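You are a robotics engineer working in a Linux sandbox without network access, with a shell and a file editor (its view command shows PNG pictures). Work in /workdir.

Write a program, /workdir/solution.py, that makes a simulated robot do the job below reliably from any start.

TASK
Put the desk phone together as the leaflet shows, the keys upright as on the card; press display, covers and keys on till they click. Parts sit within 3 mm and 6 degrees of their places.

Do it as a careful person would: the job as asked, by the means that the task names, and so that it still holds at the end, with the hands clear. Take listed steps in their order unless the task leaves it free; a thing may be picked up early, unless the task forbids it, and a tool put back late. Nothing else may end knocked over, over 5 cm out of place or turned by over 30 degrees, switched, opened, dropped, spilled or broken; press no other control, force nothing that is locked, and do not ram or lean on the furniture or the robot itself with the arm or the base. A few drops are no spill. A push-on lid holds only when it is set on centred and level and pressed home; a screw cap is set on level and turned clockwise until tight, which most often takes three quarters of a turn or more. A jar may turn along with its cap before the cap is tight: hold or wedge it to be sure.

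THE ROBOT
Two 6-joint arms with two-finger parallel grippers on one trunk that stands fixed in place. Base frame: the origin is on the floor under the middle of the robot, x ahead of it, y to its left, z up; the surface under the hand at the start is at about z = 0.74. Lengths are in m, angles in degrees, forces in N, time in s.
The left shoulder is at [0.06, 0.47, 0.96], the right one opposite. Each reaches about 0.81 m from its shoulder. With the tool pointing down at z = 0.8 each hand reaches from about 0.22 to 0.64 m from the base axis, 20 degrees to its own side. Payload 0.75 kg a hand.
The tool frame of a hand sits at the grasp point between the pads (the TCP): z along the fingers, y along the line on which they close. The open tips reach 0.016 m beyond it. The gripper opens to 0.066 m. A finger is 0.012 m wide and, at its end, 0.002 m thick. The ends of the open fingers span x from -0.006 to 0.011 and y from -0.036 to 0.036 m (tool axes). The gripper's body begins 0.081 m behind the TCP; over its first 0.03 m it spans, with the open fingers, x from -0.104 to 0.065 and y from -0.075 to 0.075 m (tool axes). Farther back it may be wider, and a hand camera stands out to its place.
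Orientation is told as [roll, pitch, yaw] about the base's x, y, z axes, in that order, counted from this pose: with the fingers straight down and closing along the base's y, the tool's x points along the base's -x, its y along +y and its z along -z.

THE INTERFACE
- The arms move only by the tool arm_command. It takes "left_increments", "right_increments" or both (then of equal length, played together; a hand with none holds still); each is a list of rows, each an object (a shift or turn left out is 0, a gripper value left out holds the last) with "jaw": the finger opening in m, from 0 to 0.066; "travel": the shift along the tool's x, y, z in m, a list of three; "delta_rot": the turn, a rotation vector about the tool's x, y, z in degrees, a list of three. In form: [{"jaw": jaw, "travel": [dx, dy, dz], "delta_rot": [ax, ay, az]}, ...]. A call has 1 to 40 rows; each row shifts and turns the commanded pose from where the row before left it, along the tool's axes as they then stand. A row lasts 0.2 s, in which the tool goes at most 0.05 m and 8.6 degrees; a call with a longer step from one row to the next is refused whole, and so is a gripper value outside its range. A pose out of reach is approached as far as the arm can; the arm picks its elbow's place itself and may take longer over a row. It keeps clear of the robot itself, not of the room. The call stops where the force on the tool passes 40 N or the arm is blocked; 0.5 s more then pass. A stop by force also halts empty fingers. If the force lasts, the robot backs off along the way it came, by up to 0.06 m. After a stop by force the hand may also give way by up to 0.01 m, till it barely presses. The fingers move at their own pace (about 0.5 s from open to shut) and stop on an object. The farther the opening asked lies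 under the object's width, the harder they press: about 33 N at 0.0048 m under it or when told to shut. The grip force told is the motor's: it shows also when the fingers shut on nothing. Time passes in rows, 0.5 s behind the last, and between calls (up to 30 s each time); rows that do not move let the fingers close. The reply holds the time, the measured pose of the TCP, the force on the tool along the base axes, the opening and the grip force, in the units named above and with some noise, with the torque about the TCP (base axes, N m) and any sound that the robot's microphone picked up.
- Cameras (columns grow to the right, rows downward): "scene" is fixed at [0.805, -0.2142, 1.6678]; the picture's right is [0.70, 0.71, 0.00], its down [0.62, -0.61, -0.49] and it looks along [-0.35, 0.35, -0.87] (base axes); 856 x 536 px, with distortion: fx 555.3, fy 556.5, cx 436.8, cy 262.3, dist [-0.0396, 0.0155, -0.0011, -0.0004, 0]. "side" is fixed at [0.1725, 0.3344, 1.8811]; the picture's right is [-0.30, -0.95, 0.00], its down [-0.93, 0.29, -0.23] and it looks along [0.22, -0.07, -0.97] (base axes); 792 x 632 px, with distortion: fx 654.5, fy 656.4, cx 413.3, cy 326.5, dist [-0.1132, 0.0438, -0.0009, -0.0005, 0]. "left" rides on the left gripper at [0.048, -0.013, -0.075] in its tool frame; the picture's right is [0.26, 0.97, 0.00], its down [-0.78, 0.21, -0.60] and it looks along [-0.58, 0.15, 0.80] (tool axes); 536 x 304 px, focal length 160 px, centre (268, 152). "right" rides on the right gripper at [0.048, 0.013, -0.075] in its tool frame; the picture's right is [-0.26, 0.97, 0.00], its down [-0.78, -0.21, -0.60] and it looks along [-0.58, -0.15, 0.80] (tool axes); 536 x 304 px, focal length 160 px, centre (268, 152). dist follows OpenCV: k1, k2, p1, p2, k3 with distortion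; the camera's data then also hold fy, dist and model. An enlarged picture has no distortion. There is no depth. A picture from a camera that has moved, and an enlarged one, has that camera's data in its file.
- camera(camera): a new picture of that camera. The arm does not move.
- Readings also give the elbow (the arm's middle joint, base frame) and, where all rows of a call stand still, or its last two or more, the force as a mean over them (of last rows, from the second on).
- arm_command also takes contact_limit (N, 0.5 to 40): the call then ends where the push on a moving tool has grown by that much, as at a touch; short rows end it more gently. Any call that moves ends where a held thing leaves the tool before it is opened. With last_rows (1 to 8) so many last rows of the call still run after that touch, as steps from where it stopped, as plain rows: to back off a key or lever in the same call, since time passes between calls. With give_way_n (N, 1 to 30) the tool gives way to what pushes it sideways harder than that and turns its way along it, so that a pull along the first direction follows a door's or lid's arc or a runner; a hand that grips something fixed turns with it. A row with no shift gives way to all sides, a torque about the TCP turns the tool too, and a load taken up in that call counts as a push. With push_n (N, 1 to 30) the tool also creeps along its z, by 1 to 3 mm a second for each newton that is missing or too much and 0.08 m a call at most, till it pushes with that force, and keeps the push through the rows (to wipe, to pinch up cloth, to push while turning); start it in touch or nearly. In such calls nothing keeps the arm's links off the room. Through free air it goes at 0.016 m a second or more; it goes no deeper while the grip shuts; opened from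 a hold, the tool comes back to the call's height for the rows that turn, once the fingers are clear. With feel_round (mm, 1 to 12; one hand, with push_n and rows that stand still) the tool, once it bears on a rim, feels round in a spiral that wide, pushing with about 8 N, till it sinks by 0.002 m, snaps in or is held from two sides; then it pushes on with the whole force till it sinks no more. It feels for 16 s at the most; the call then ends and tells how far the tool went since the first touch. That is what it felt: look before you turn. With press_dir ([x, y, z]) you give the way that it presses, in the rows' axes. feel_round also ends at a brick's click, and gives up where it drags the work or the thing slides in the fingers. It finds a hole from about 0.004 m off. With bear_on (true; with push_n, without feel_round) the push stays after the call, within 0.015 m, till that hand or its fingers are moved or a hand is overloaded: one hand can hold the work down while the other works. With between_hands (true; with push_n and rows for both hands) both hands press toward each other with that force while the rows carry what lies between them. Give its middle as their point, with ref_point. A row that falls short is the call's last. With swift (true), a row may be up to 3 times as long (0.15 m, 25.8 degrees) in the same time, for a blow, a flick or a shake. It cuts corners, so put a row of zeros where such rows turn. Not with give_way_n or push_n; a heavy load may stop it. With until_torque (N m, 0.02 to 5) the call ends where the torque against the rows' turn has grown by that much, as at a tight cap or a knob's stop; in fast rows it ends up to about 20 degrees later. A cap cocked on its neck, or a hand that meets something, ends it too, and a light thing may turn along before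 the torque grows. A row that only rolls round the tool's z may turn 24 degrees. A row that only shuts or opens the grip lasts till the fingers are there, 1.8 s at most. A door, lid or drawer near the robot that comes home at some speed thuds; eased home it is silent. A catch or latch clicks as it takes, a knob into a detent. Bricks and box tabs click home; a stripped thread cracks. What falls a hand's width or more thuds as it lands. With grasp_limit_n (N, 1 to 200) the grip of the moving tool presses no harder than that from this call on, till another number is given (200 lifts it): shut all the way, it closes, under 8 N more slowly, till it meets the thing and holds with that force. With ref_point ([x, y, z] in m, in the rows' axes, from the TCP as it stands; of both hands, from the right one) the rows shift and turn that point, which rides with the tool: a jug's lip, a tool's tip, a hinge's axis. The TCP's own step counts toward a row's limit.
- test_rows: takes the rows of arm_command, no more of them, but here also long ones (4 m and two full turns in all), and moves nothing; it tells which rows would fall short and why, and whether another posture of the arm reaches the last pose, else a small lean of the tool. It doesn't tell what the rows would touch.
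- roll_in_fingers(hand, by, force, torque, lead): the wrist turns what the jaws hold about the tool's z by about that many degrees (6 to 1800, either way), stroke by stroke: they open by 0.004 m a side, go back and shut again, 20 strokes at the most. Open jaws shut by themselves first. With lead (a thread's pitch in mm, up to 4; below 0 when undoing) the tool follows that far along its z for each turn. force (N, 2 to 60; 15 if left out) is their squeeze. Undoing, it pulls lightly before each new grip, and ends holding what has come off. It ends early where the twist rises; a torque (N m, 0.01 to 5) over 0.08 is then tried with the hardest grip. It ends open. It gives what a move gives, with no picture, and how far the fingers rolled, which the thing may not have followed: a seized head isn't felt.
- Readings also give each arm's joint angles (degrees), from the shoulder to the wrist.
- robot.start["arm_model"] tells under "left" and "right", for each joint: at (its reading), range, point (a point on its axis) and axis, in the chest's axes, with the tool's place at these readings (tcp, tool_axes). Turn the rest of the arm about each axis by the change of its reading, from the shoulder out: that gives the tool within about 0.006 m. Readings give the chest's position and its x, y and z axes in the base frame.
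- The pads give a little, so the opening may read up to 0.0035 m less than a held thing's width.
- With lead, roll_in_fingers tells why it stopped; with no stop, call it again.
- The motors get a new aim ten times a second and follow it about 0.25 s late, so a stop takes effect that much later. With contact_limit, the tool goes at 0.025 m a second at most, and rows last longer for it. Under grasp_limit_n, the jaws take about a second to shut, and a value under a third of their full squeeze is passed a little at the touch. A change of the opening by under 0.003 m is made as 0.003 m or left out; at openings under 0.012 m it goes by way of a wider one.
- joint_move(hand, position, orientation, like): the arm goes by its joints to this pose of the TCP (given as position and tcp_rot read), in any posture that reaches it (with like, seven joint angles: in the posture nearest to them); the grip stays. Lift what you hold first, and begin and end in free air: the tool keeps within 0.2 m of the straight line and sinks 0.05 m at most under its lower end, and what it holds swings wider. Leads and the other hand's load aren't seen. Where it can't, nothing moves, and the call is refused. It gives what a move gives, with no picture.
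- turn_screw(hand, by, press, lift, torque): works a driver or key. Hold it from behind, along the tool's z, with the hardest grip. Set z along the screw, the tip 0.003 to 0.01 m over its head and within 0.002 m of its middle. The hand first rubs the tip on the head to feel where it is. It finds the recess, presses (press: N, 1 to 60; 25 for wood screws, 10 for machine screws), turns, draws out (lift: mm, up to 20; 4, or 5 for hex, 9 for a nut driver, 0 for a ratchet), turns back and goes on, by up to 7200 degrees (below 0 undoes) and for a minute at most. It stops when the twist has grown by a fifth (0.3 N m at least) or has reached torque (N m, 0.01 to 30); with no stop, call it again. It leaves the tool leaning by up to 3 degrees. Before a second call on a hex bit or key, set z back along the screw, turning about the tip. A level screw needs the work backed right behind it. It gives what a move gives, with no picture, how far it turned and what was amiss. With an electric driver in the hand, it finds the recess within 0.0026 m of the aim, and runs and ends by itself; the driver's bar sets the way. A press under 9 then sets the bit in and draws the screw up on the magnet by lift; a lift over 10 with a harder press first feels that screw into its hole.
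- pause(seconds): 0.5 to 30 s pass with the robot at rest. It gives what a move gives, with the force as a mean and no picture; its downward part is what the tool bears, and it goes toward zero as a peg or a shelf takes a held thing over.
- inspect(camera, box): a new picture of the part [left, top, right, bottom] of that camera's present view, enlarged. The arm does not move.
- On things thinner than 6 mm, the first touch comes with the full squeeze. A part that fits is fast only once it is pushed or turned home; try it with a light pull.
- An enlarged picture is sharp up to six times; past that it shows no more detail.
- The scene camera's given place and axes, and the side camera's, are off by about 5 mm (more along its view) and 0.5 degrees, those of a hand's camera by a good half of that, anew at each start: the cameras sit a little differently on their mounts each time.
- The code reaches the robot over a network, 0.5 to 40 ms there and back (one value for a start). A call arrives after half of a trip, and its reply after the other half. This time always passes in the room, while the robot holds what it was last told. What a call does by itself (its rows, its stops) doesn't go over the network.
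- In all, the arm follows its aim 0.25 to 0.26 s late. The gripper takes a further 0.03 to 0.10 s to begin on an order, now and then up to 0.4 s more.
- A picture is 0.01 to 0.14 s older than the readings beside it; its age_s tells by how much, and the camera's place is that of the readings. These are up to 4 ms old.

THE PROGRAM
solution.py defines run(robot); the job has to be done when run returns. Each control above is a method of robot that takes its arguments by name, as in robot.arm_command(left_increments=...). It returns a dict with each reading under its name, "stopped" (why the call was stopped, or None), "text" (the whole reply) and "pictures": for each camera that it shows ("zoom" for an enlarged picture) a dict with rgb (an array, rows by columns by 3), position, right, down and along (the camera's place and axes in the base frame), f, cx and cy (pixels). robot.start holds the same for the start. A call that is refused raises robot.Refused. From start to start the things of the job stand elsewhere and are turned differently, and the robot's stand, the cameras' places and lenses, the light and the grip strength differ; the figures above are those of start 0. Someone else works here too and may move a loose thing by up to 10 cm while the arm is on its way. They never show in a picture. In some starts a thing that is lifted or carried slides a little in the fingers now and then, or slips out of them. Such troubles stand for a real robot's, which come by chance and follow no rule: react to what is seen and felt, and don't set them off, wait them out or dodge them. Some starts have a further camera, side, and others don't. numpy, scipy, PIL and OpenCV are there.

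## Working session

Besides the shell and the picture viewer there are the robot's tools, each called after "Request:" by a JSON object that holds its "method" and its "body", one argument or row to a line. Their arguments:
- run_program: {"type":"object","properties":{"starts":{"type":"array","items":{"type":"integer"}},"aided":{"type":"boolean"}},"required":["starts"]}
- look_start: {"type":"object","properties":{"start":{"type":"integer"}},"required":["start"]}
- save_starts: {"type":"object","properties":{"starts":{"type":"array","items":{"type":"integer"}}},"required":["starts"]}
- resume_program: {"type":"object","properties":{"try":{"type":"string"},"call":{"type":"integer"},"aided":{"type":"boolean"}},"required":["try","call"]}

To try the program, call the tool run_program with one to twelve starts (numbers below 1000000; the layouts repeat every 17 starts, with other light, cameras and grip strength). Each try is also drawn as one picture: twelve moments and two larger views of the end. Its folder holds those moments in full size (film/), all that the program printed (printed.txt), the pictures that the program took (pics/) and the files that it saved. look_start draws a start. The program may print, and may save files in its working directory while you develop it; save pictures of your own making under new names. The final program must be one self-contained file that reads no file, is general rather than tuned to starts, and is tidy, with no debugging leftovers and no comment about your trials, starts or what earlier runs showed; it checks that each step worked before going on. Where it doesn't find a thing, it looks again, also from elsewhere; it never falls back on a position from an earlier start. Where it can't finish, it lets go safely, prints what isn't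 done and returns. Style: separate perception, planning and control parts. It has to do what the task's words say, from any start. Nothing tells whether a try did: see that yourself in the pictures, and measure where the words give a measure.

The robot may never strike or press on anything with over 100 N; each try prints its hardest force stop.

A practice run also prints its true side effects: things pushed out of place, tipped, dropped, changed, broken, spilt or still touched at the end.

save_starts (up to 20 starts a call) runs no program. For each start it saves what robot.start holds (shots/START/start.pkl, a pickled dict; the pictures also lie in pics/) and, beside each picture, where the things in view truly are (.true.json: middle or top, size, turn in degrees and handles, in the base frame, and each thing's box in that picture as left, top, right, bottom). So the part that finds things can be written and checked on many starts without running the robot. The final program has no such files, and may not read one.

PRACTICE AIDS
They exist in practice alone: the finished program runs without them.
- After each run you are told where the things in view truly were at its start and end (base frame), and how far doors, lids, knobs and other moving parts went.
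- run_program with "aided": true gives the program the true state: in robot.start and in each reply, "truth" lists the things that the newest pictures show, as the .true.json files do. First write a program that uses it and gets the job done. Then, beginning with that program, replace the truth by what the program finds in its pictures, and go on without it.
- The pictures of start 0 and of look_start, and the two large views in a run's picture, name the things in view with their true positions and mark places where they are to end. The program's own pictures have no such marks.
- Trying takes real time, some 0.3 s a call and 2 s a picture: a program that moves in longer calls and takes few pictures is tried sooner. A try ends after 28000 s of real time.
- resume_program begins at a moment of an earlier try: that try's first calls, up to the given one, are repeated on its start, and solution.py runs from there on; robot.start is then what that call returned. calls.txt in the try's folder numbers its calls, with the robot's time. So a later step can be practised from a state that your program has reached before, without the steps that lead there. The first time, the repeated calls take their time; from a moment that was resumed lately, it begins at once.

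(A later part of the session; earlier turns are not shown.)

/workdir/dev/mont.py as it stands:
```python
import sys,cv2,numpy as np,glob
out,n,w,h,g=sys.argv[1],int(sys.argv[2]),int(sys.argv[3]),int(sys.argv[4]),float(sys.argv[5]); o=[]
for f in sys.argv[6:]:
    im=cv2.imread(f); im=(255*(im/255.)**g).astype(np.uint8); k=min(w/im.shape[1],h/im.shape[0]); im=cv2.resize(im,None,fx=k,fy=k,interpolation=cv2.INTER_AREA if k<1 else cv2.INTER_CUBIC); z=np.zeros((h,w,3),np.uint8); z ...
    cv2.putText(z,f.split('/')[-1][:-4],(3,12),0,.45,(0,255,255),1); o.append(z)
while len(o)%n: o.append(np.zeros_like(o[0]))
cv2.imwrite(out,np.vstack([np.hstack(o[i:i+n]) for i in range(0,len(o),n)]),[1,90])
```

View /workdir/runs/054_start129/film.png

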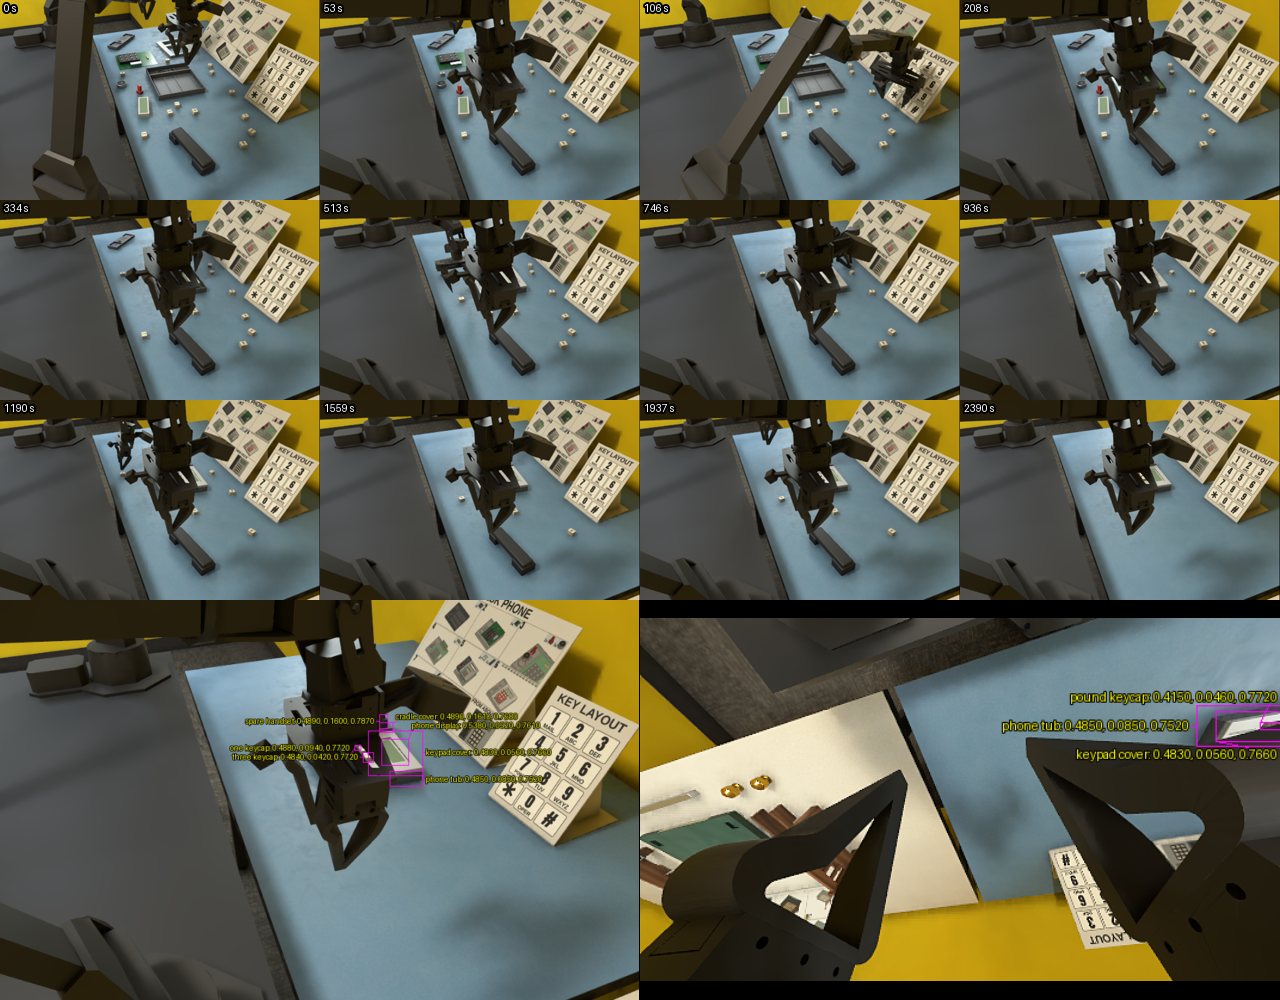

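Request:
{"method": "run_program", "body": {
  "starts": [200,201,202,203,204,205,206,207,208,209,210,211]
}}

```text
start 200: the program ran to its end; ended at 1297 s after 951 calls; force stops 0; side effects: none; picture: runs/055_start200/film.png
truly, at the start (base frame, m): phone tub middle [0.51, 0.315, 0.752], turned -88.0 degrees; circuit board middle [0.401, 0.529, 0.751], turned -85.0 degrees; phone speaker middle [0.344, 0.343, 0.748], turned 102.0 degrees; hook plunger middle [0.644, 0.43, 0.757], turned -80.0 degrees; spare handset middle [0.545, -0.104, 0.758], turned -36.0 degrees; phone display middle [0.407, -0.019, 0.75], turned -47.0 degrees; cradle cover middle [0.388, 0.717, 0.749], turned -136.0 degrees; keypad cover middle [0.597, 0.566, 0.746], turned -4.0 degrees; eight keycap middle [0.492, 0.174, 0.747], turned -92.0 degrees; star keycap middle [0.376, 0.124, 0.747], turned -164.0 degrees; three keycap middle [0.616, 0.157, 0.747], turned 0.0 degrees; five keycap middle [0.364, 0.262, 0.747], turned -122.0 degrees; pound keycap middle [0.525, 0.026, 0.747], turned 109.0 degrees; one keycap middle [0.571, 0.095, 0.747], turned 114.0 degrees; seven keycap middle [0.308, 0.108, 0.747], turned -59.0 degrees; zero keycap middle [0.67, 0.356, 0.747], turned -148.0 degrees
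truly, at the end (base frame, m): phone tub middle [0.526, 0.358, 0.752], turned -86.0 degrees; circuit board middle [0.529, 0.329, 0.76], turned -86.0 degrees; phone speaker middle [0.493, 0.432, 0.754], turned -163.0 degrees; hook plunger middle [0.541, 0.435, 0.763], turned -86.0 degrees; spare handset middle [0.522, 0.435, 0.787], turned -86.0 degrees; phone display middle [0.584, 0.333, 0.761], turned -86.0 degrees; cradle cover middle [0.521, 0.434, 0.768], turned -86.0 degrees; keypad cover middle [0.528, 0.329, 0.766], turned -86.0 degrees; eight keycap middle [0.485, 0.338, 0.772], turned -87.0 degrees; star keycap middle [0.46, 0.362, 0.772], turned -86.0 degrees; three keycap middle [0.532, 0.315, 0.772], turned -85.0 degrees; five keycap middle [0.508, 0.339, 0.772], turned -86.0 degrees; pound keycap middle [0.464, 0.31, 0.772], turned -86.0 degrees; one keycap middle [0.529, 0.367, 0.772], turned -86.0 degrees; seven keycap middle [0.483, 0.364, 0.772], turned -86.0 degrees; zero keycap middle [0.462, 0.336, 0.772], turned -87.0 degrees
The phone is put together.

start 201: the program ran to its end; ended at 1288 s after 995 calls; force stops 0; side effects: none; picture: runs/055_start201/film.png
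truly, at the start (base frame, m): phone tub middle [0.495, 0.25, 0.752], turned -90.0 degrees; circuit board middle [0.388, 0.511, 0.751], turned -3.0 degrees; phone speaker middle [0.374, 0.033, 0.748], turned 143.0 degrees; hook plunger middle [0.345, 0.089, 0.757], turned -104.0 degrees; spare handset middle [0.38, -0.152, 0.758], turned 178.0 degrees; phone display middle [0.329, 0.165, 0.75], turned -131.0 degrees; cradle cover middle [0.445, 0.694, 0.749], turned 106.0 degrees; keypad cover middle [0.602, 0.513, 0.746], turned -102.0 degrees; eight keycap middle [0.442, 0.063, 0.747], turned -118.0 degrees; star keycap middle [0.662, 0.294, 0.747], turned -11.0 degrees; three keycap middle [0.505, 0.03, 0.747], turned 69.0 degrees; five keycap middle [0.409, 0.11, 0.747], turned 108.0 degrees; pound keycap middle [0.456, -0.073, 0.747], turned -83.0 degrees; one keycap middle [0.306, 0.372, 0.747], turned -162.0 degrees; seven keycap middle [0.685, 0.369, 0.747], turned 139.0 degrees; zero keycap middle [0.537, 0.091, 0.747], turned 53.0 degrees
truly, at the end (base frame, m): phone tub middle [0.509, 0.25, 0.752], turned -87.0 degrees; circuit board middle [0.51, 0.222, 0.76], turned -87.0 degrees; phone speaker middle [0.476, 0.325, 0.754], turned -61.0 degrees; hook plunger middle [0.524, 0.327, 0.763], turned -87.0 degrees; spare handset middle [0.505, 0.326, 0.787], turned -87.0 degrees; phone display middle [0.565, 0.224, 0.761], turned 93.0 degrees; cradle cover middle [0.504, 0.326, 0.768], turned -87.0 degrees; keypad cover middle [0.51, 0.221, 0.766], turned -87.0 degrees; eight keycap middle [0.466, 0.231, 0.772], turned -87.0 degrees; star keycap middle [0.442, 0.256, 0.772], turned -87.0 degrees; three keycap middle [0.514, 0.208, 0.772], turned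 -87.0 degrees; five keycap middle [0.489, 0.233, 0.772], turned -88.0 degrees; pound keycap middle [0.445, 0.204, 0.772], turned -87.0 degrees; one keycap middle [0.511, 0.26, 0.772], turned -87.0 degrees; seven keycap middle [0.465, 0.257, 0.772], turned -87.0 degrees; zero keycap middle [0.443, 0.23, 0.772], turned -88.0 degrees
Setback with the speaker: the speaker has slipped out
Setback with the key 5: the key 5 is not where it was
Setback with the key 7: the key 7 is not where it was
The phone is put together.

start 202: the program ran to its end; ended at 1633 s after 1152 calls; force stops 0; side effects: none; picture: runs/055_start202/film.png
truly, at the start (base frame, m): phone tub middle [0.587, 0.164, 0.752], turned -168.0 degrees; circuit board middle [0.412, 0.391, 0.751], turned -88.0 degrees; phone speaker middle [0.412, -0.018, 0.748], turned -41.0 degrees; hook plunger middle [0.424, -0.154, 0.757], turned 111.0 degrees; spare handset middle [0.453, -0.297, 0.758], turned 139.0 degrees; phone display middle [0.322, 0.104, 0.75], turned -116.0 degrees; cradle cover middle [0.417, 0.595, 0.749], turned -80.0 degrees; keypad cover middle [0.596, 0.406, 0.746], turned -2.0 degrees; eight keycap middle [0.475, -0.174, 0.747], turned 105.0 degrees; star keycap middle [0.527, -0.082, 0.747], turned -44.0 degrees; three keycap middle [0.357, -0.119, 0.747], turned -66.0 degrees; five keycap middle [0.515, -0.163, 0.747], turned 85.0 degrees; pound keycap middle [0.553, -0.03, 0.747], turned -40.0 degrees; one keycap middle [0.402, 0.051, 0.747], turned -38.0 degrees; seven keycap middle [0.485, -0.057, 0.747], turned 152.0 degrees; zero keycap middle [0.464, -0.119, 0.747], turned 85.0 degrees
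truly, at the end (base frame, m): phone tub middle [0.569, 0.169, 0.752], turned -160.0 degrees; circuit board middle [0.543, 0.158, 0.76], turned -160.0 degrees; phone speaker middle [0.63, 0.221, 0.754], turned 10.0 degrees; hook plunger middle [0.647, 0.176, 0.763], turned -160.0 degrees; spare handset middle [0.64, 0.195, 0.787], turned -160.0 degrees; phone display middle [0.562, 0.107, 0.761], turned 19.0 degrees; cradle cover middle [0.64, 0.195, 0.768], turned -160.0 degrees; keypad cover middle [0.542, 0.159, 0.766], turned -160.0 degrees; eight keycap middle [0.539, 0.203, 0.772], turned -160.0 degrees; star keycap middle [0.555, 0.234, 0.772], turned -160.0 degrees; three keycap middle [0.53, 0.151, 0.772], turned -160.0 degrees; five keycap middle [0.547, 0.182, 0.772], turned -160.0 degrees; pound keycap middle [0.506, 0.216, 0.772], turned -160.0 degrees; one keycap middle [0.579, 0.169, 0.772], turned -160.0 degrees; seven keycap middle [0.563, 0.212, 0.772], turned -160.0 degrees; zero keycap middle [0.531, 0.225, 0.772], turned -158.0 degrees
Setback with the keypad cover: the keypad cover is not where it was
Setback with the keypad cover: the keypad cover has slipped out
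The phone is put together.

start 203: the program ran to its end; ended at 1046 s after 868 calls; force stops 0; side effects: none; picture: runs/055_start203/film.png
truly, at the start (base frame, m): phone tub middle [0.503, 0.321, 0.752], turned -86.0 degrees; circuit board middle [0.376, 0.535, 0.751], turned -90.0 degrees; phone speaker middle [0.338, 0.408, 0.748], turned -141.0 degrees; hook plunger middle [0.299, 0.197, 0.757], turned 149.0 degrees; spare handset middle [0.453, -0.12, 0.758], turned -66.0 degrees; phone display middle [0.35, 0.258, 0.75], turned -86.0 degrees; cradle cover middle [0.363, 0.743, 0.749], turned -149.0 degrees; keypad cover middle [0.588, 0.571, 0.746], turned 22.0 degrees; eight keycap middle [0.375, 0.083, 0.747], turned 130.0 degrees; star keycap middle [0.578, 0.032, 0.747], turned -158.0 degrees; three keycap middle [0.424, 0.106, 0.747], turned -38.0 degrees; five keycap middle [0.591, 0.165, 0.747], turned -52.0 degrees; pound keycap middle [0.372, 0.129, 0.747], turned 129.0 degrees; one keycap middle [0.381, 0.036, 0.747], turned 5.0 degrees; seven keycap middle [0.487, 0.115, 0.747], turned -168.0 degrees; zero keycap middle [0.689, 0.168, 0.747], turned 156.0 degrees
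truly, at the end (base frame, m): phone tub middle [0.501, 0.326, 0.752], turned -90.0 degrees; circuit board middle [0.501, 0.297, 0.76], turned -90.0 degrees; phone speaker middle [0.472, 0.402, 0.754], turned -81.0 degrees; hook plunger middle [0.52, 0.402, 0.763], turned -90.0 degrees; spare handset middle [0.501, 0.402, 0.787], turned -90.0 degrees; phone display middle [0.556, 0.297, 0.761], turned 90.0 degrees; cradle cover middle [0.501, 0.402, 0.768], turned -90.0 degrees; keypad cover middle [0.501, 0.297, 0.766], turned -90.0 degrees; eight keycap middle [0.458, 0.308, 0.772], turned -90.0 degrees; star keycap middle [0.434, 0.334, 0.772], turned -90.0 degrees; three keycap middle [0.504, 0.283, 0.772], turned -89.0 degrees; five keycap middle [0.481, 0.309, 0.772], turned -89.0 degrees; pound keycap middle [0.435, 0.282, 0.772], turned -89.0 degrees; one keycap middle [0.503, 0.335, 0.772], turned -90.0 degrees; seven keycap middle [0.457, 0.334, 0.772], turned -90.0 degrees; zero keycap middle [0.435, 0.308, 0.772], turned -90.0 degrees
The phone is put together.

start 204: the program ran to its end; ended at 1088 s after 878 calls; force stops 0; side effects: none; picture: runs/055_start204/film.png
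truly, at the start (base frame, m): phone tub middle [0.445, 0.2, 0.752], turned -90.0 degrees; circuit board middle [0.324, 0.402, 0.751], turned -91.0 degrees; phone speaker middle [0.293, 0.285, 0.748], turned 159.0 degrees; hook plunger middle [0.349, -0.091, 0.757], turned 50.0 degrees; spare handset middle [0.577, -0.184, 0.758], turned 139.0 degrees; phone display middle [0.277, 0.184, 0.75], turned -83.0 degrees; cradle cover middle [0.342, 0.621, 0.749], turned 163.0 degrees; keypad cover middle [0.541, 0.493, 0.746], turned 90.0 degrees; eight keycap middle [0.252, 0.102, 0.747], turned 47.0 degrees; star keycap middle [0.598, 0.178, 0.747], turned 30.0 degrees; three keycap middle [0.578, 0.073, 0.747], turned -8.0 degrees; five keycap middle [0.46, 0.005, 0.747], turned 104.0 degrees; pound keycap middle [0.589, 0.129, 0.747], turned 29.0 degrees; one keycap middle [0.453, -0.091, 0.747], turned -1.0 degrees; seven keycap middle [0.573, 0.235, 0.747], turned -168.0 degrees; zero keycap middle [0.457, 0.05, 0.747], turned 53.0 degrees
truly, at the end (base frame, m): phone tub middle [0.451, 0.197, 0.752], turned -88.0 degrees; circuit board middle [0.452, 0.169, 0.76], turned -88.0 degrees; phone speaker middle [0.421, 0.272, 0.754], turned 101.0 degrees; hook plunger middle [0.469, 0.273, 0.763], turned 92.0 degrees; spare handset middle [0.449, 0.273, 0.787], turned -88.0 degrees; phone display middle [0.507, 0.171, 0.761], turned 92.0 degrees; cradle cover middle [0.448, 0.273, 0.768], turned -88.0 degrees; keypad cover middle [0.452, 0.168, 0.766], turned -88.0 degrees; eight keycap middle [0.408, 0.179, 0.772], turned -88.0 degrees; star keycap middle [0.385, 0.204, 0.772], turned -88.0 degrees; three keycap middle [0.455, 0.155, 0.772], turned -87.0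 degrees; five keycap middle [0.431, 0.18, 0.772], turned -89.0 degrees; pound keycap middle [0.386, 0.152, 0.772], turned -88.0 degrees; one keycap middle [0.454, 0.207, 0.772], turned -88.0 degrees; seven keycap middle [0.408, 0.205, 0.772], turned -88.0 degrees; zero keycap middle [0.385, 0.178, 0.772], turned -87.0 degrees
The phone is put together.

start 205: the program ran to its end; ended at 1066 s after 852 calls; force stops 0; side effects: none; picture: runs/055_start205/film.png
truly, at the start (base frame, m): phone tub middle [0.445, 0.25, 0.752], turned -90.0 degrees; circuit board middle [0.362, 0.461, 0.751], turned -86.0 degrees; phone speaker middle [0.517, 0.081, 0.748], turned 155.0 degrees; hook plunger middle [0.574, 0.314, 0.757], turned 12.0 degrees; spare handset middle [0.483, -0.152, 0.758], turned 71.0 degrees; phone display middle [0.304, 0.144, 0.75], turned -94.0 degrees; cradle cover middle [0.372, 0.679, 0.749], turned -39.0 degrees; keypad cover middle [0.552, 0.492, 0.746], turned 3.0 degrees; eight keycap middle [0.632, 0.133, 0.747], turned 165.0 degrees; star keycap middle [0.389, 0.037, 0.747], turned -11.0 degrees; three keycap middle [0.303, 0.219, 0.747], turned 160.0 degrees; five keycap middle [0.422, 0.075, 0.747], turned 119.0 degrees; pound keycap middle [0.478, -0.046, 0.747], turned -96.0 degrees; one keycap middle [0.36, -0.012, 0.747], turned -172.0 degrees; seven keycap middle [0.258, 0.164, 0.747], turned 82.0 degrees; zero keycap middle [0.249, 0.091, 0.747], turned 74.0 degrees
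truly, at the end (base frame, m): phone tub middle [0.446, 0.251, 0.752], turned -89.0 degrees; circuit board middle [0.447, 0.222, 0.76], turned -89.0 degrees; phone speaker middle [0.416, 0.326, 0.754], turned 68.0 degrees; hook plunger middle [0.464, 0.327, 0.763], turned -89.0 degrees; spare handset middle [0.445, 0.327, 0.787], turned -89.0 degrees; phone display middle [0.502, 0.223, 0.761], turned 91.0 degrees; cradle cover middle [0.444, 0.327, 0.768], turned -88.0 degrees; keypad cover middle [0.447, 0.222, 0.766], turned -89.0 degrees; eight keycap middle [0.403, 0.233, 0.772], turned -89.0 degrees; star keycap middle [0.38, 0.259, 0.772], turned -89.0 degrees; three keycap middle [0.45, 0.208, 0.772], turned -89.0 degrees; five keycap middle [0.426, 0.234, 0.772], turned -89.0 degrees; pound keycap middle [0.381, 0.207, 0.772], turned -89.0 degrees; one keycap middle [0.449, 0.26, 0.772], turned -89.0 degrees; seven keycap middle [0.403, 0.259, 0.772], turned -89.0 degrees; zero keycap middle [0.38, 0.233, 0.772], turned -89.0 degrees
Setback with the speaker: the speaker is not where it was
The phone is put together.

start 206: the program ran to its end; ended at 1353 s after 1020 calls; force stops 0; side effects: none; picture: runs/055_start206/film.png
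truly, at the start (base frame, m): phone tub middle [0.501, 0.171, 0.752], turned -89.0 degrees; circuit board middle [0.374, 0.394, 0.751], turned -97.0 degrees; phone speaker middle [0.362, 0.522, 0.748], turned -126.0 degrees; hook plunger middle [0.611, -0.052, 0.757], turned 150.0 degrees; spare handset middle [0.627, -0.194, 0.758], turned -38.0 degrees; phone display middle [0.354, 0.061, 0.75], turned -92.0 degrees; cradle cover middle [0.499, 0.577, 0.749], turned -83.0 degrees; keypad cover middle [0.586, 0.388, 0.746], turned 0.0 degrees; eight keycap middle [0.39, -0.212, 0.747], turned -165.0 degrees; star keycap middle [0.4, 0.034, 0.747], turned -168.0 degrees; three keycap middle [0.31, -0.067, 0.747], turned -54.0 degrees; five keycap middle [0.401, -0.004, 0.747], turned 163.0 degrees; pound keycap middle [0.361, -0.05, 0.747], turned 125.0 degrees; one keycap middle [0.535, 0.009, 0.747], turned -95.0 degrees; seven keycap middle [0.569, -0.047, 0.747], turned 47.0 degrees; zero keycap middle [0.385, -0.103, 0.747], turned -88.0 degrees
truly, at the end (base frame, m): phone tub middle [0.522, 0.165, 0.752], turned -94.0 degrees; circuit board middle [0.521, 0.136, 0.76], turned -94.0 degrees; phone speaker middle [0.5, 0.243, 0.754], turned -35.0 degrees; hook plunger middle [0.547, 0.24, 0.763], turned 86.0 degrees; spare handset middle [0.528, 0.241, 0.787], turned -94.0 degrees; phone display middle [0.576, 0.132, 0.761], turned -94.0 degrees; cradle cover middle [0.527, 0.241, 0.768], turned -94.0 degrees; keypad cover middle [0.521, 0.136, 0.766], turned -94.0 degrees; eight keycap middle [0.478, 0.151, 0.772], turned -94.0 degrees; star keycap middle [0.457, 0.178, 0.772], turned -94.0 degrees; three keycap middle [0.523, 0.122, 0.772], turned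 -94.0 degrees; five keycap middle [0.501, 0.149, 0.772], turned -94.0 degrees; pound keycap middle [0.454, 0.127, 0.772], turned -94.0 degrees; one keycap middle [0.526, 0.174, 0.772], turned -94.0 degrees; seven keycap middle [0.48, 0.177, 0.772], turned -94.0 degrees; zero keycap middle [0.455, 0.153, 0.772], turned -94.0 degrees
The phone is put together.

start 207: the program ran to its end; ended at 1249 s after 989 calls; force stops 0; side effects: none; picture: runs/055_start207/film.png
truly, at the start (base frame, m): phone tub middle [0.471, 0.194, 0.752], turned -89.0 degrees; circuit board middle [0.391, 0.419, 0.751], turned 79.0 degrees; phone speaker middle [0.34, 0.224, 0.748], turned -2.0 degrees; hook plunger middle [0.3, -0.115, 0.757], turned -77.0 degrees; spare handset middle [0.533, -0.206, 0.758], turned -34.0 degrees; phone display middle [0.334, -0.058, 0.75], turned -4.0 degrees; cradle cover middle [0.404, 0.63, 0.749], turned -72.0 degrees; keypad cover middle [0.622, 0.435, 0.746], turned 7.0 degrees; eight keycap middle [0.552, 0.022, 0.747], turned -13.0 degrees; star keycap middle [0.293, 0.265, 0.747], turned -168.0 degrees; three keycap middle [0.621, 0.139, 0.747], turned -26.0 degrees; five keycap middle [0.484, -0.074, 0.747], turned 146.0 degrees; pound keycap middle [0.587, -0.043, 0.747], turned 156.0 degrees; one keycap middle [0.62, 0.308, 0.747], turned 67.0 degrees; seven keycap middle [0.426, 0.051, 0.747], turned 129.0 degrees; zero keycap middle [0.34, 0.047, 0.747], turned -117.0 degrees
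truly, at the end (base frame, m): phone tub middle [0.469, 0.192, 0.752], turned -93.0 degrees; circuit board middle [0.468, 0.164, 0.76], turned -93.0 degrees; phone speaker middle [0.444, 0.269, 0.754], turned -94.0 degrees; hook plunger middle [0.492, 0.267, 0.763], turned -93.0 degrees; spare handset middle [0.473, 0.268, 0.787], turned -92.0 degrees; phone display middle [0.523, 0.161, 0.761], turned -93.0 degrees; cradle cover middle [0.473, 0.268, 0.768], turned -93.0 degrees; keypad cover middle [0.468, 0.163, 0.766], turned -92.0 degrees; eight keycap middle [0.425, 0.178, 0.772], turned -92.0 degrees; star keycap middle [0.404, 0.205, 0.772], turned -93.0 degrees; three keycap middle [0.47, 0.15, 0.772], turned -92.0 degrees; five keycap middle [0.448, 0.177, 0.772], turned -92.0 degrees; pound keycap middle [0.401, 0.153, 0.772], turned -93.0 degrees; one keycap middle [0.472, 0.202, 0.772], turned -92.0 degrees; seven keycap middle [0.426, 0.204, 0.772], turned -93.0 degrees; zero keycap middle [0.402, 0.179, 0.772], turned -93.0 degrees
The phone is put together.

start 208: the program ran to its end; ended at 1241 s after 973 calls; force stops 0; side effects: none; picture: runs/055_start208/film.png
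truly, at the start (base frame, m): phone tub middle [0.436, 0.286, 0.752], turned 2.0 degrees; circuit board middle [0.337, 0.49, 0.751], turned -97.0 degrees; phone speaker middle [0.283, 0.33, 0.748], turned 14.0 degrees; hook plunger middle [0.264, 0.248, 0.757], turned 64.0 degrees; spare handset middle [0.571, 0.003, 0.758], turned -4.0 degrees; phone display middle [0.271, 0.148, 0.75], turned -96.0 degrees; cradle cover middle [0.339, 0.711, 0.749], turned 173.0 degrees; keypad cover middle [0.562, 0.583, 0.746], turned 0.0 degrees; eight keycap middle [0.51, -0.03, 0.747], turned 26.0 degrees; star keycap middle [0.511, 0.435, 0.747], turned -4.0 degrees; three keycap middle [0.44, 0.049, 0.747], turned -78.0 degrees; five keycap middle [0.305, -0.015, 0.747], turned -144.0 degrees; pound keycap middle [0.493, 0.12, 0.747], turned -21.0 degrees; one keycap middle [0.592, 0.154, 0.747], turned -132.0 degrees; seven keycap middle [0.438, -0.004, 0.747], turned 178.0 degrees; zero keycap middle [0.617, 0.297, 0.747], turned 47.0 degrees
truly, at the end (base frame, m): phone tub middle [0.429, 0.292, 0.752], turned 1.0 degrees; circuit board middle [0.458, 0.293, 0.76], turned 1.0 degrees; phone speaker middle [0.354, 0.262, 0.754], turned 49.0 degrees; hook plunger middle [0.352, 0.31, 0.763], turned 1.0 degrees; spare handset middle [0.353, 0.291, 0.787], turned 1.0 degrees; phone display middle [0.456, 0.348, 0.761], turned -179.0 degrees; cradle cover middle [0.353, 0.29, 0.768], turned 1.0 degrees; keypad cover middle [0.458, 0.293, 0.766], turned 1.0 degrees; eight keycap middle [0.447, 0.249, 0.772], turned 1.0 degrees; star keycap middle [0.421, 0.226, 0.772], turned 1.0 degrees; three keycap middle [0.471, 0.296, 0.772], turned 1.0 degrees; five keycap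 middle [0.446, 0.272, 0.772], turned 0.0 degrees; pound keycap middle [0.473, 0.227, 0.772], turned 1.0 degrees; one keycap middle [0.419, 0.295, 0.772], turned 0.0 degrees; seven keycap middle [0.421, 0.249, 0.772], turned 1.0 degrees; zero keycap middle [0.447, 0.226, 0.772], turned 2.0 degrees
Setback with the keypad cover: the keypad cover can't be fitted as it is held
Setback with the key 2: the key 2 can't be fitted as it is held
The phone is put together.

start 209: the program ran to its end; ended at 1213 s after 943 calls; force stops 0; side effects: none; picture: runs/055_start209/film.png
truly, at the start (base frame, m): phone tub middle [0.428, 0.218, 0.752], turned -87.0 degrees; circuit board middle [0.356, 0.427, 0.751], turned -90.0 degrees; phone speaker middle [0.351, 0.046, 0.748], turned -75.0 degrees; hook plunger middle [0.272, 0.29, 0.757], turned 169.0 degrees; spare handset middle [0.447, -0.251, 0.758], turned -166.0 degrees; phone display middle [0.291, 0.119, 0.75], turned -89.0 degrees; cradle cover middle [0.415, 0.662, 0.749], turned 160.0 degrees; keypad cover middle [0.574, 0.563, 0.746], turned -178.0 degrees; eight keycap middle [0.292, 0.044, 0.747], turned -75.0 degrees; star keycap middle [0.291, 0.234, 0.747], turned -159.0 degrees; three keycap middle [0.645, 0.099, 0.747], turned 172.0 degrees; five keycap middle [0.492, 0.369, 0.747], turned -158.0 degrees; pound keycap middle [0.241, 0.235, 0.747], turned -80.0 degrees; one keycap middle [0.586, 0.166, 0.747], turned 120.0 degrees; seven keycap middle [0.257, -0.118, 0.747], turned 138.0 degrees; zero keycap middle [0.551, 0.062, 0.747], turned 169.0 degrees
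truly, at the end (base frame, m): phone tub middle [0.427, 0.221, 0.752], turned -87.0 degrees; circuit board middle [0.429, 0.193, 0.76], turned -87.0 degrees; phone speaker middle [0.396, 0.295, 0.754], turned 103.0 degrees; hook plunger middle [0.443, 0.298, 0.763], turned 93.0 degrees; spare handset middle [0.424, 0.297, 0.787], turned -87.0 degrees; phone display middle [0.484, 0.195, 0.761], turned 93.0 degrees; cradle cover middle [0.424, 0.297, 0.768], turned -87.0 degrees; keypad cover middle [0.429, 0.192, 0.766], turned -87.0 degrees; eight keycap middle [0.385, 0.203, 0.772], turned -88.0 degrees; star keycap middle [0.361, 0.228, 0.772], turned -87.0 degrees; three keycap middle [0.432, 0.179, 0.772], turned -87.0 degrees; five keycap middle [0.408, 0.204, 0.772], turned -86.0 degrees; pound keycap middle [0.363, 0.176, 0.772], turned -87.0 degrees; one keycap middle [0.43, 0.231, 0.772], turned -88.0 degrees; seven keycap middle [0.384, 0.229, 0.772], turned -87.0 degrees; zero keycap middle [0.362, 0.202, 0.772], turned -87.0 degrees
The phone is put together.

start 210: the program ran to its end; ended at 1296 s after 997 calls; force stops 0; side effects: none; picture: runs/055_start210/film.png
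truly, at the start (base frame, m): phone tub middle [0.465, 0.248, 0.752], turned 0.0 degrees; circuit board middle [0.327, 0.475, 0.751], turned -92.0 degrees; phone speaker middle [0.314, 0.351, 0.748], turned -48.0 degrees; hook plunger middle [0.328, 0.19, 0.757], turned -147.0 degrees; spare handset middle [0.297, -0.173, 0.758], turned 18.0 degrees; phone display middle [0.423, -0.093, 0.75], turned 180.0 degrees; cradle cover middle [0.367, 0.685, 0.749], turned 179.0 degrees; keypad cover middle [0.57, 0.51, 0.746], turned 4.0 degrees; eight keycap middle [0.502, -0.004, 0.747], turned 13.0 degrees; star keycap middle [0.313, 0.125, 0.747], turned 72.0 degrees; three keycap middle [0.381, -0.215, 0.747], turned 130.0 degrees; five keycap middle [0.628, 0.259, 0.747], turned 98.0 degrees; pound keycap middle [0.288, -0.057, 0.747], turned 176.0 degrees; one keycap middle [0.627, -0.017, 0.747], turned -81.0 degrees; seven keycap middle [0.601, -0.141, 0.747], turned 139.0 degrees; zero keycap middle [0.555, -0.114, 0.747], turned -145.0 degrees
truly, at the end (base frame, m): phone tub middle [0.458, 0.251, 0.752], turned -1.0 degrees; circuit board middle [0.487, 0.25, 0.76], turned -1.0 degrees; phone speaker middle [0.382, 0.224, 0.754], turned 10.0 degrees; hook plunger middle [0.383, 0.272, 0.763], turned 179.0 degrees; spare handset middle [0.383, 0.252, 0.787], turned -1.0 degrees; phone display middle [0.488, 0.305, 0.761], turned 179.0 degrees; cradle cover middle [0.382, 0.252, 0.768], turned -1.0 degrees; keypad cover middle [0.487, 0.25, 0.766], turned -1.0 degrees; eight keycap middle [0.475, 0.207, 0.772], turned -1.0 degrees; star keycap middle [0.449, 0.184, 0.772], turned -1.0 degrees; three keycap middle [0.501, 0.252, 0.772], turned -1.0 degrees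; five keycap middle [0.475, 0.23, 0.772], turned 0.0 degrees; pound keycap middle [0.501, 0.183, 0.772], turned -1.0 degrees; one keycap middle [0.449, 0.253, 0.772], turned -1.0 degrees; seven keycap middle [0.449, 0.207, 0.772], turned -1.0 degrees; zero keycap middle [0.475, 0.184, 0.772], turned -1.0 degrees
Setback with the key 3: the key 3 is not where it was
The phone is put together.

start 211: the program ran to its end; ended at 1504 s after 1095 calls; force stops 0; side effects: none; picture: runs/055_start211/film.png
truly, at the start (base frame, m): phone tub middle [0.494, 0.063, 0.752], turned -89.0 degrees; circuit board middle [0.415, 0.282, 0.751], turned -90.0 degrees; phone speaker middle [0.415, -0.089, 0.748], turned 164.0 degrees; hook plunger middle [0.357, -0.046, 0.757], turned 13.0 degrees; spare handset middle [0.48, -0.267, 0.758], turned 103.0 degrees; phone display middle [0.303, -0.085, 0.75], turned -98.0 degrees; cradle cover middle [0.367, 0.52, 0.749], turned 166.0 degrees; keypad cover middle [0.641, 0.417, 0.746], turned 169.0 degrees; eight keycap middle [0.565, -0.156, 0.747], turned 167.0 degrees; star keycap middle [0.307, -0.31, 0.747], turned -16.0 degrees; three keycap middle [0.558, -0.354, 0.747], turned 101.0 degrees; five keycap middle [0.679, 0.114, 0.747], turned 149.0 degrees; pound keycap middle [0.351, 0.004, 0.747], turned -111.0 degrees; one keycap middle [0.366, 0.056, 0.747], turned -97.0 degrees; seven keycap middle [0.314, 0.165, 0.747], turned 154.0 degrees; zero keycap middle [0.669, -0.222, 0.747], turned -109.0 degrees
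truly, at the end (base frame, m): phone tub middle [0.485, 0.09, 0.752], turned -83.0 degrees; circuit board middle [0.489, 0.062, 0.76], turned -83.0 degrees; phone speaker middle [0.448, 0.162, 0.754], turned 112.0 degrees; hook plunger middle [0.495, 0.168, 0.763], turned 97.0 degrees; spare handset middle [0.475, 0.165, 0.787], turned -83.0 degrees; phone display middle [0.543, 0.069, 0.761], turned -83.0 degrees; cradle cover middle [0.475, 0.165, 0.768], turned -83.0 degrees; keypad cover middle [0.488, 0.061, 0.766], turned -83.0 degrees; eight keycap middle [0.444, 0.068, 0.772], turned -83.0 degrees; star keycap middle [0.418, 0.091, 0.772], turned -83.0 degrees; three keycap middle [0.493, 0.048, 0.772], turned -84.0 degrees; five keycap middle [0.467, 0.071, 0.772], turned -83.0 degrees; pound keycap middle [0.425, 0.04, 0.772], turned -83.0 degrees; one keycap middle [0.487, 0.1, 0.772], turned -83.0 degrees; seven keycap middle [0.441, 0.094, 0.772], turned -83.0 degrees; zero keycap middle [0.421, 0.065, 0.772], turned -83.0 degrees
Setback with the handset: the handset has slipped out
The phone is put together.
```

```bash
cd /workdir && cp dev/built.py dev/built_v2.py && cp -r src dev/src_bak9 && cat /tmp/mont.py; ls runs/055_start200; ls runs/055_start200/pics | tail -12; tail -15 runs/055_start200/calls.txt | cut -c1-200
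```

```text
import glob,cv2,numpy as np,re,os,json,sys
run,a,b=sys.argv[1],int(sys.argv[2]),int(sys.argv[3])
fs=[f for f in sorted(glob.glob(f'runs/{run}/pics/*.png'),key=lambda f:int(os.path.basename(f).split('_')[0])) if a<=int(os.path.basename(f).split('_')[0])<=b]
ims=[]
for f in fs:
    im=cv2.resize(cv2.imread(f),(268,152),interpolation=cv2.INTER_AREA)
    cv2.putText(im,os.path.basename(f)[:-9],(2,14),0,0.5,(0,255,255),1); ims.append(im)
while len(ims)%6: ims.append(np.zeros_like(ims[0]))
cv2.imwrite('view/seq.jpg',np.vstack([np.hstack(ims[i:i+6]) for i in range(0,len(ims),6)]),[1,88])
calls.txt
film
film.png
pics
printed.txt
solution.py
975_zoom.json
975_zoom.png
977_zoom.json
977_zoom.png
985_zoom.json
985_zoom.png
986_zoom.json
986_zoom.png
988_zoom.json
988_zoom.png
998_zoom.json
998_zoom.png
937 1265.0 s arm_command
938 1266.1 s arm_command
939 1266.2 s inspect
940 1284.2 s arm_command
941 1285.2 s arm_command
942 1285.2 s inspect
943 1285.5 s inspect
944 1287.2 s arm_command
945 1288.2 s arm_command
946 1289.5 s arm_command
947 1290.9 s arm_command
948 1291.6 s joint_move
949 1293.0 s arm_command
950 1293.0 s inspect
951 1297.1 s arm_command
```

```bash
cd /workdir && cat > /tmp/last.py <<'E'
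import glob,cv2,numpy as np,os,sys
pre=sys.argv[1]; k=int(sys.argv[2]) if len(sys.argv)>2 else 1
ims=[]
for d in sorted(glob.glob(f'runs/{pre}_start*')):
    fs=sorted(glob.glob(d+'/pics/*.png'),key=lambda f:int(os.path.basename(f).split('_')[0]))
    im=cv2.imread(fs[-k]); im=cv2.resize(im,(536,304),interpolation=cv2.INTER_AREA)
    cv2.putText(im,d[-3:]+' '+os.path.basename(fs[-k]),(2,16),0,0.6,(0,255,255),2); ims.append(im)
while len(ims)%3: ims.append(np.zeros_like(ims[0]))
cv2.imwrite('view/last.jpg',np.vstack([np.hstack(ims[i:i+3]) for i in range(0,len(ims),3)]),[1,90])
E
python3 /tmp/last.py 055 1
```

```text
(no output)
```

View /workdir/view/last.jpg

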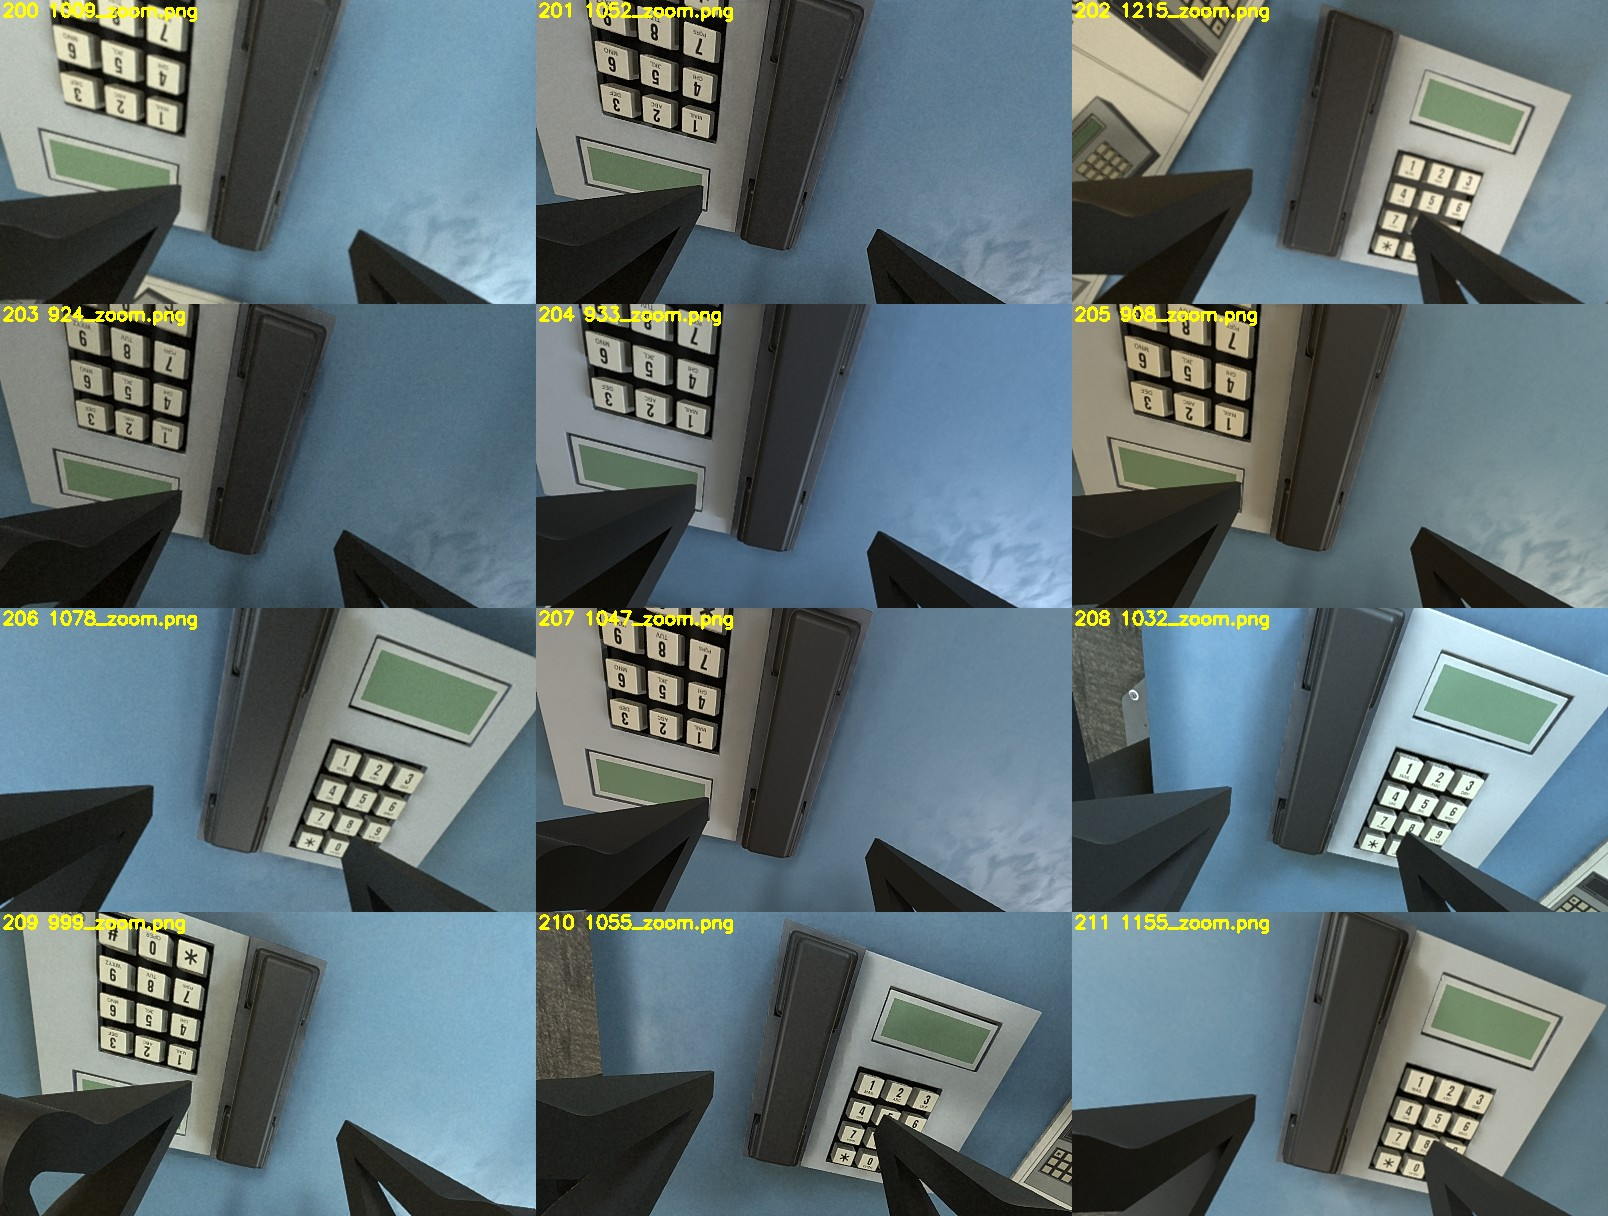

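```bash
cd /workdir && cat > /tmp/nine.py <<'E'
import glob,cv2,numpy as np,os,sys
# for each run show a few of the late pictures in which the keypad fills most of the view
pre=sys.argv[1]; only=sys.argv[2:]
rows=[]
for d in sorted(glob.glob(f'runs/{pre}_start*')):
    if only and d.split('start')[-1] not in only: continue
    fs=sorted(glob.glob(d+'/pics/*.png'),key=lambda f:int(os.path.basename(f).split('_')[0]))[-45:]
    sc=[]
    for f in fs:
        im=cv2.imread(f); b,g,r=[im[...,i].astype(int) for i in range(3)]
        m=((r>b+4)&(g>b+2)&(r>120)&(abs(r-g)<25)).astype(np.uint8)
        n,_,st,_=cv2.connectedComponentsWithStats(m)
        sc.append(sum(150<a<6000 for a in st[1:,4]))
    idx=sorted(np.argsort(sc)[::-1][:3])
    row=[]
    for i in idx:
        im=cv2.resize(cv2.imread(fs[i]),(536,304),interpolation=cv2.INTER_AREA)
        cv2.putText(im,d[-3:]+' '+os.path.basename(fs[i]),(2,16),0,0.6,(0,255,255),2); row.append(im)
    rows.append(np.hstack(row))
cv2.imwrite('view/nine.jpg',np.vstack(rows),[1,88])
E
python3 /tmp/nine.py 055 200 201 202 204 205 210 211
```

```text
(no output)
```

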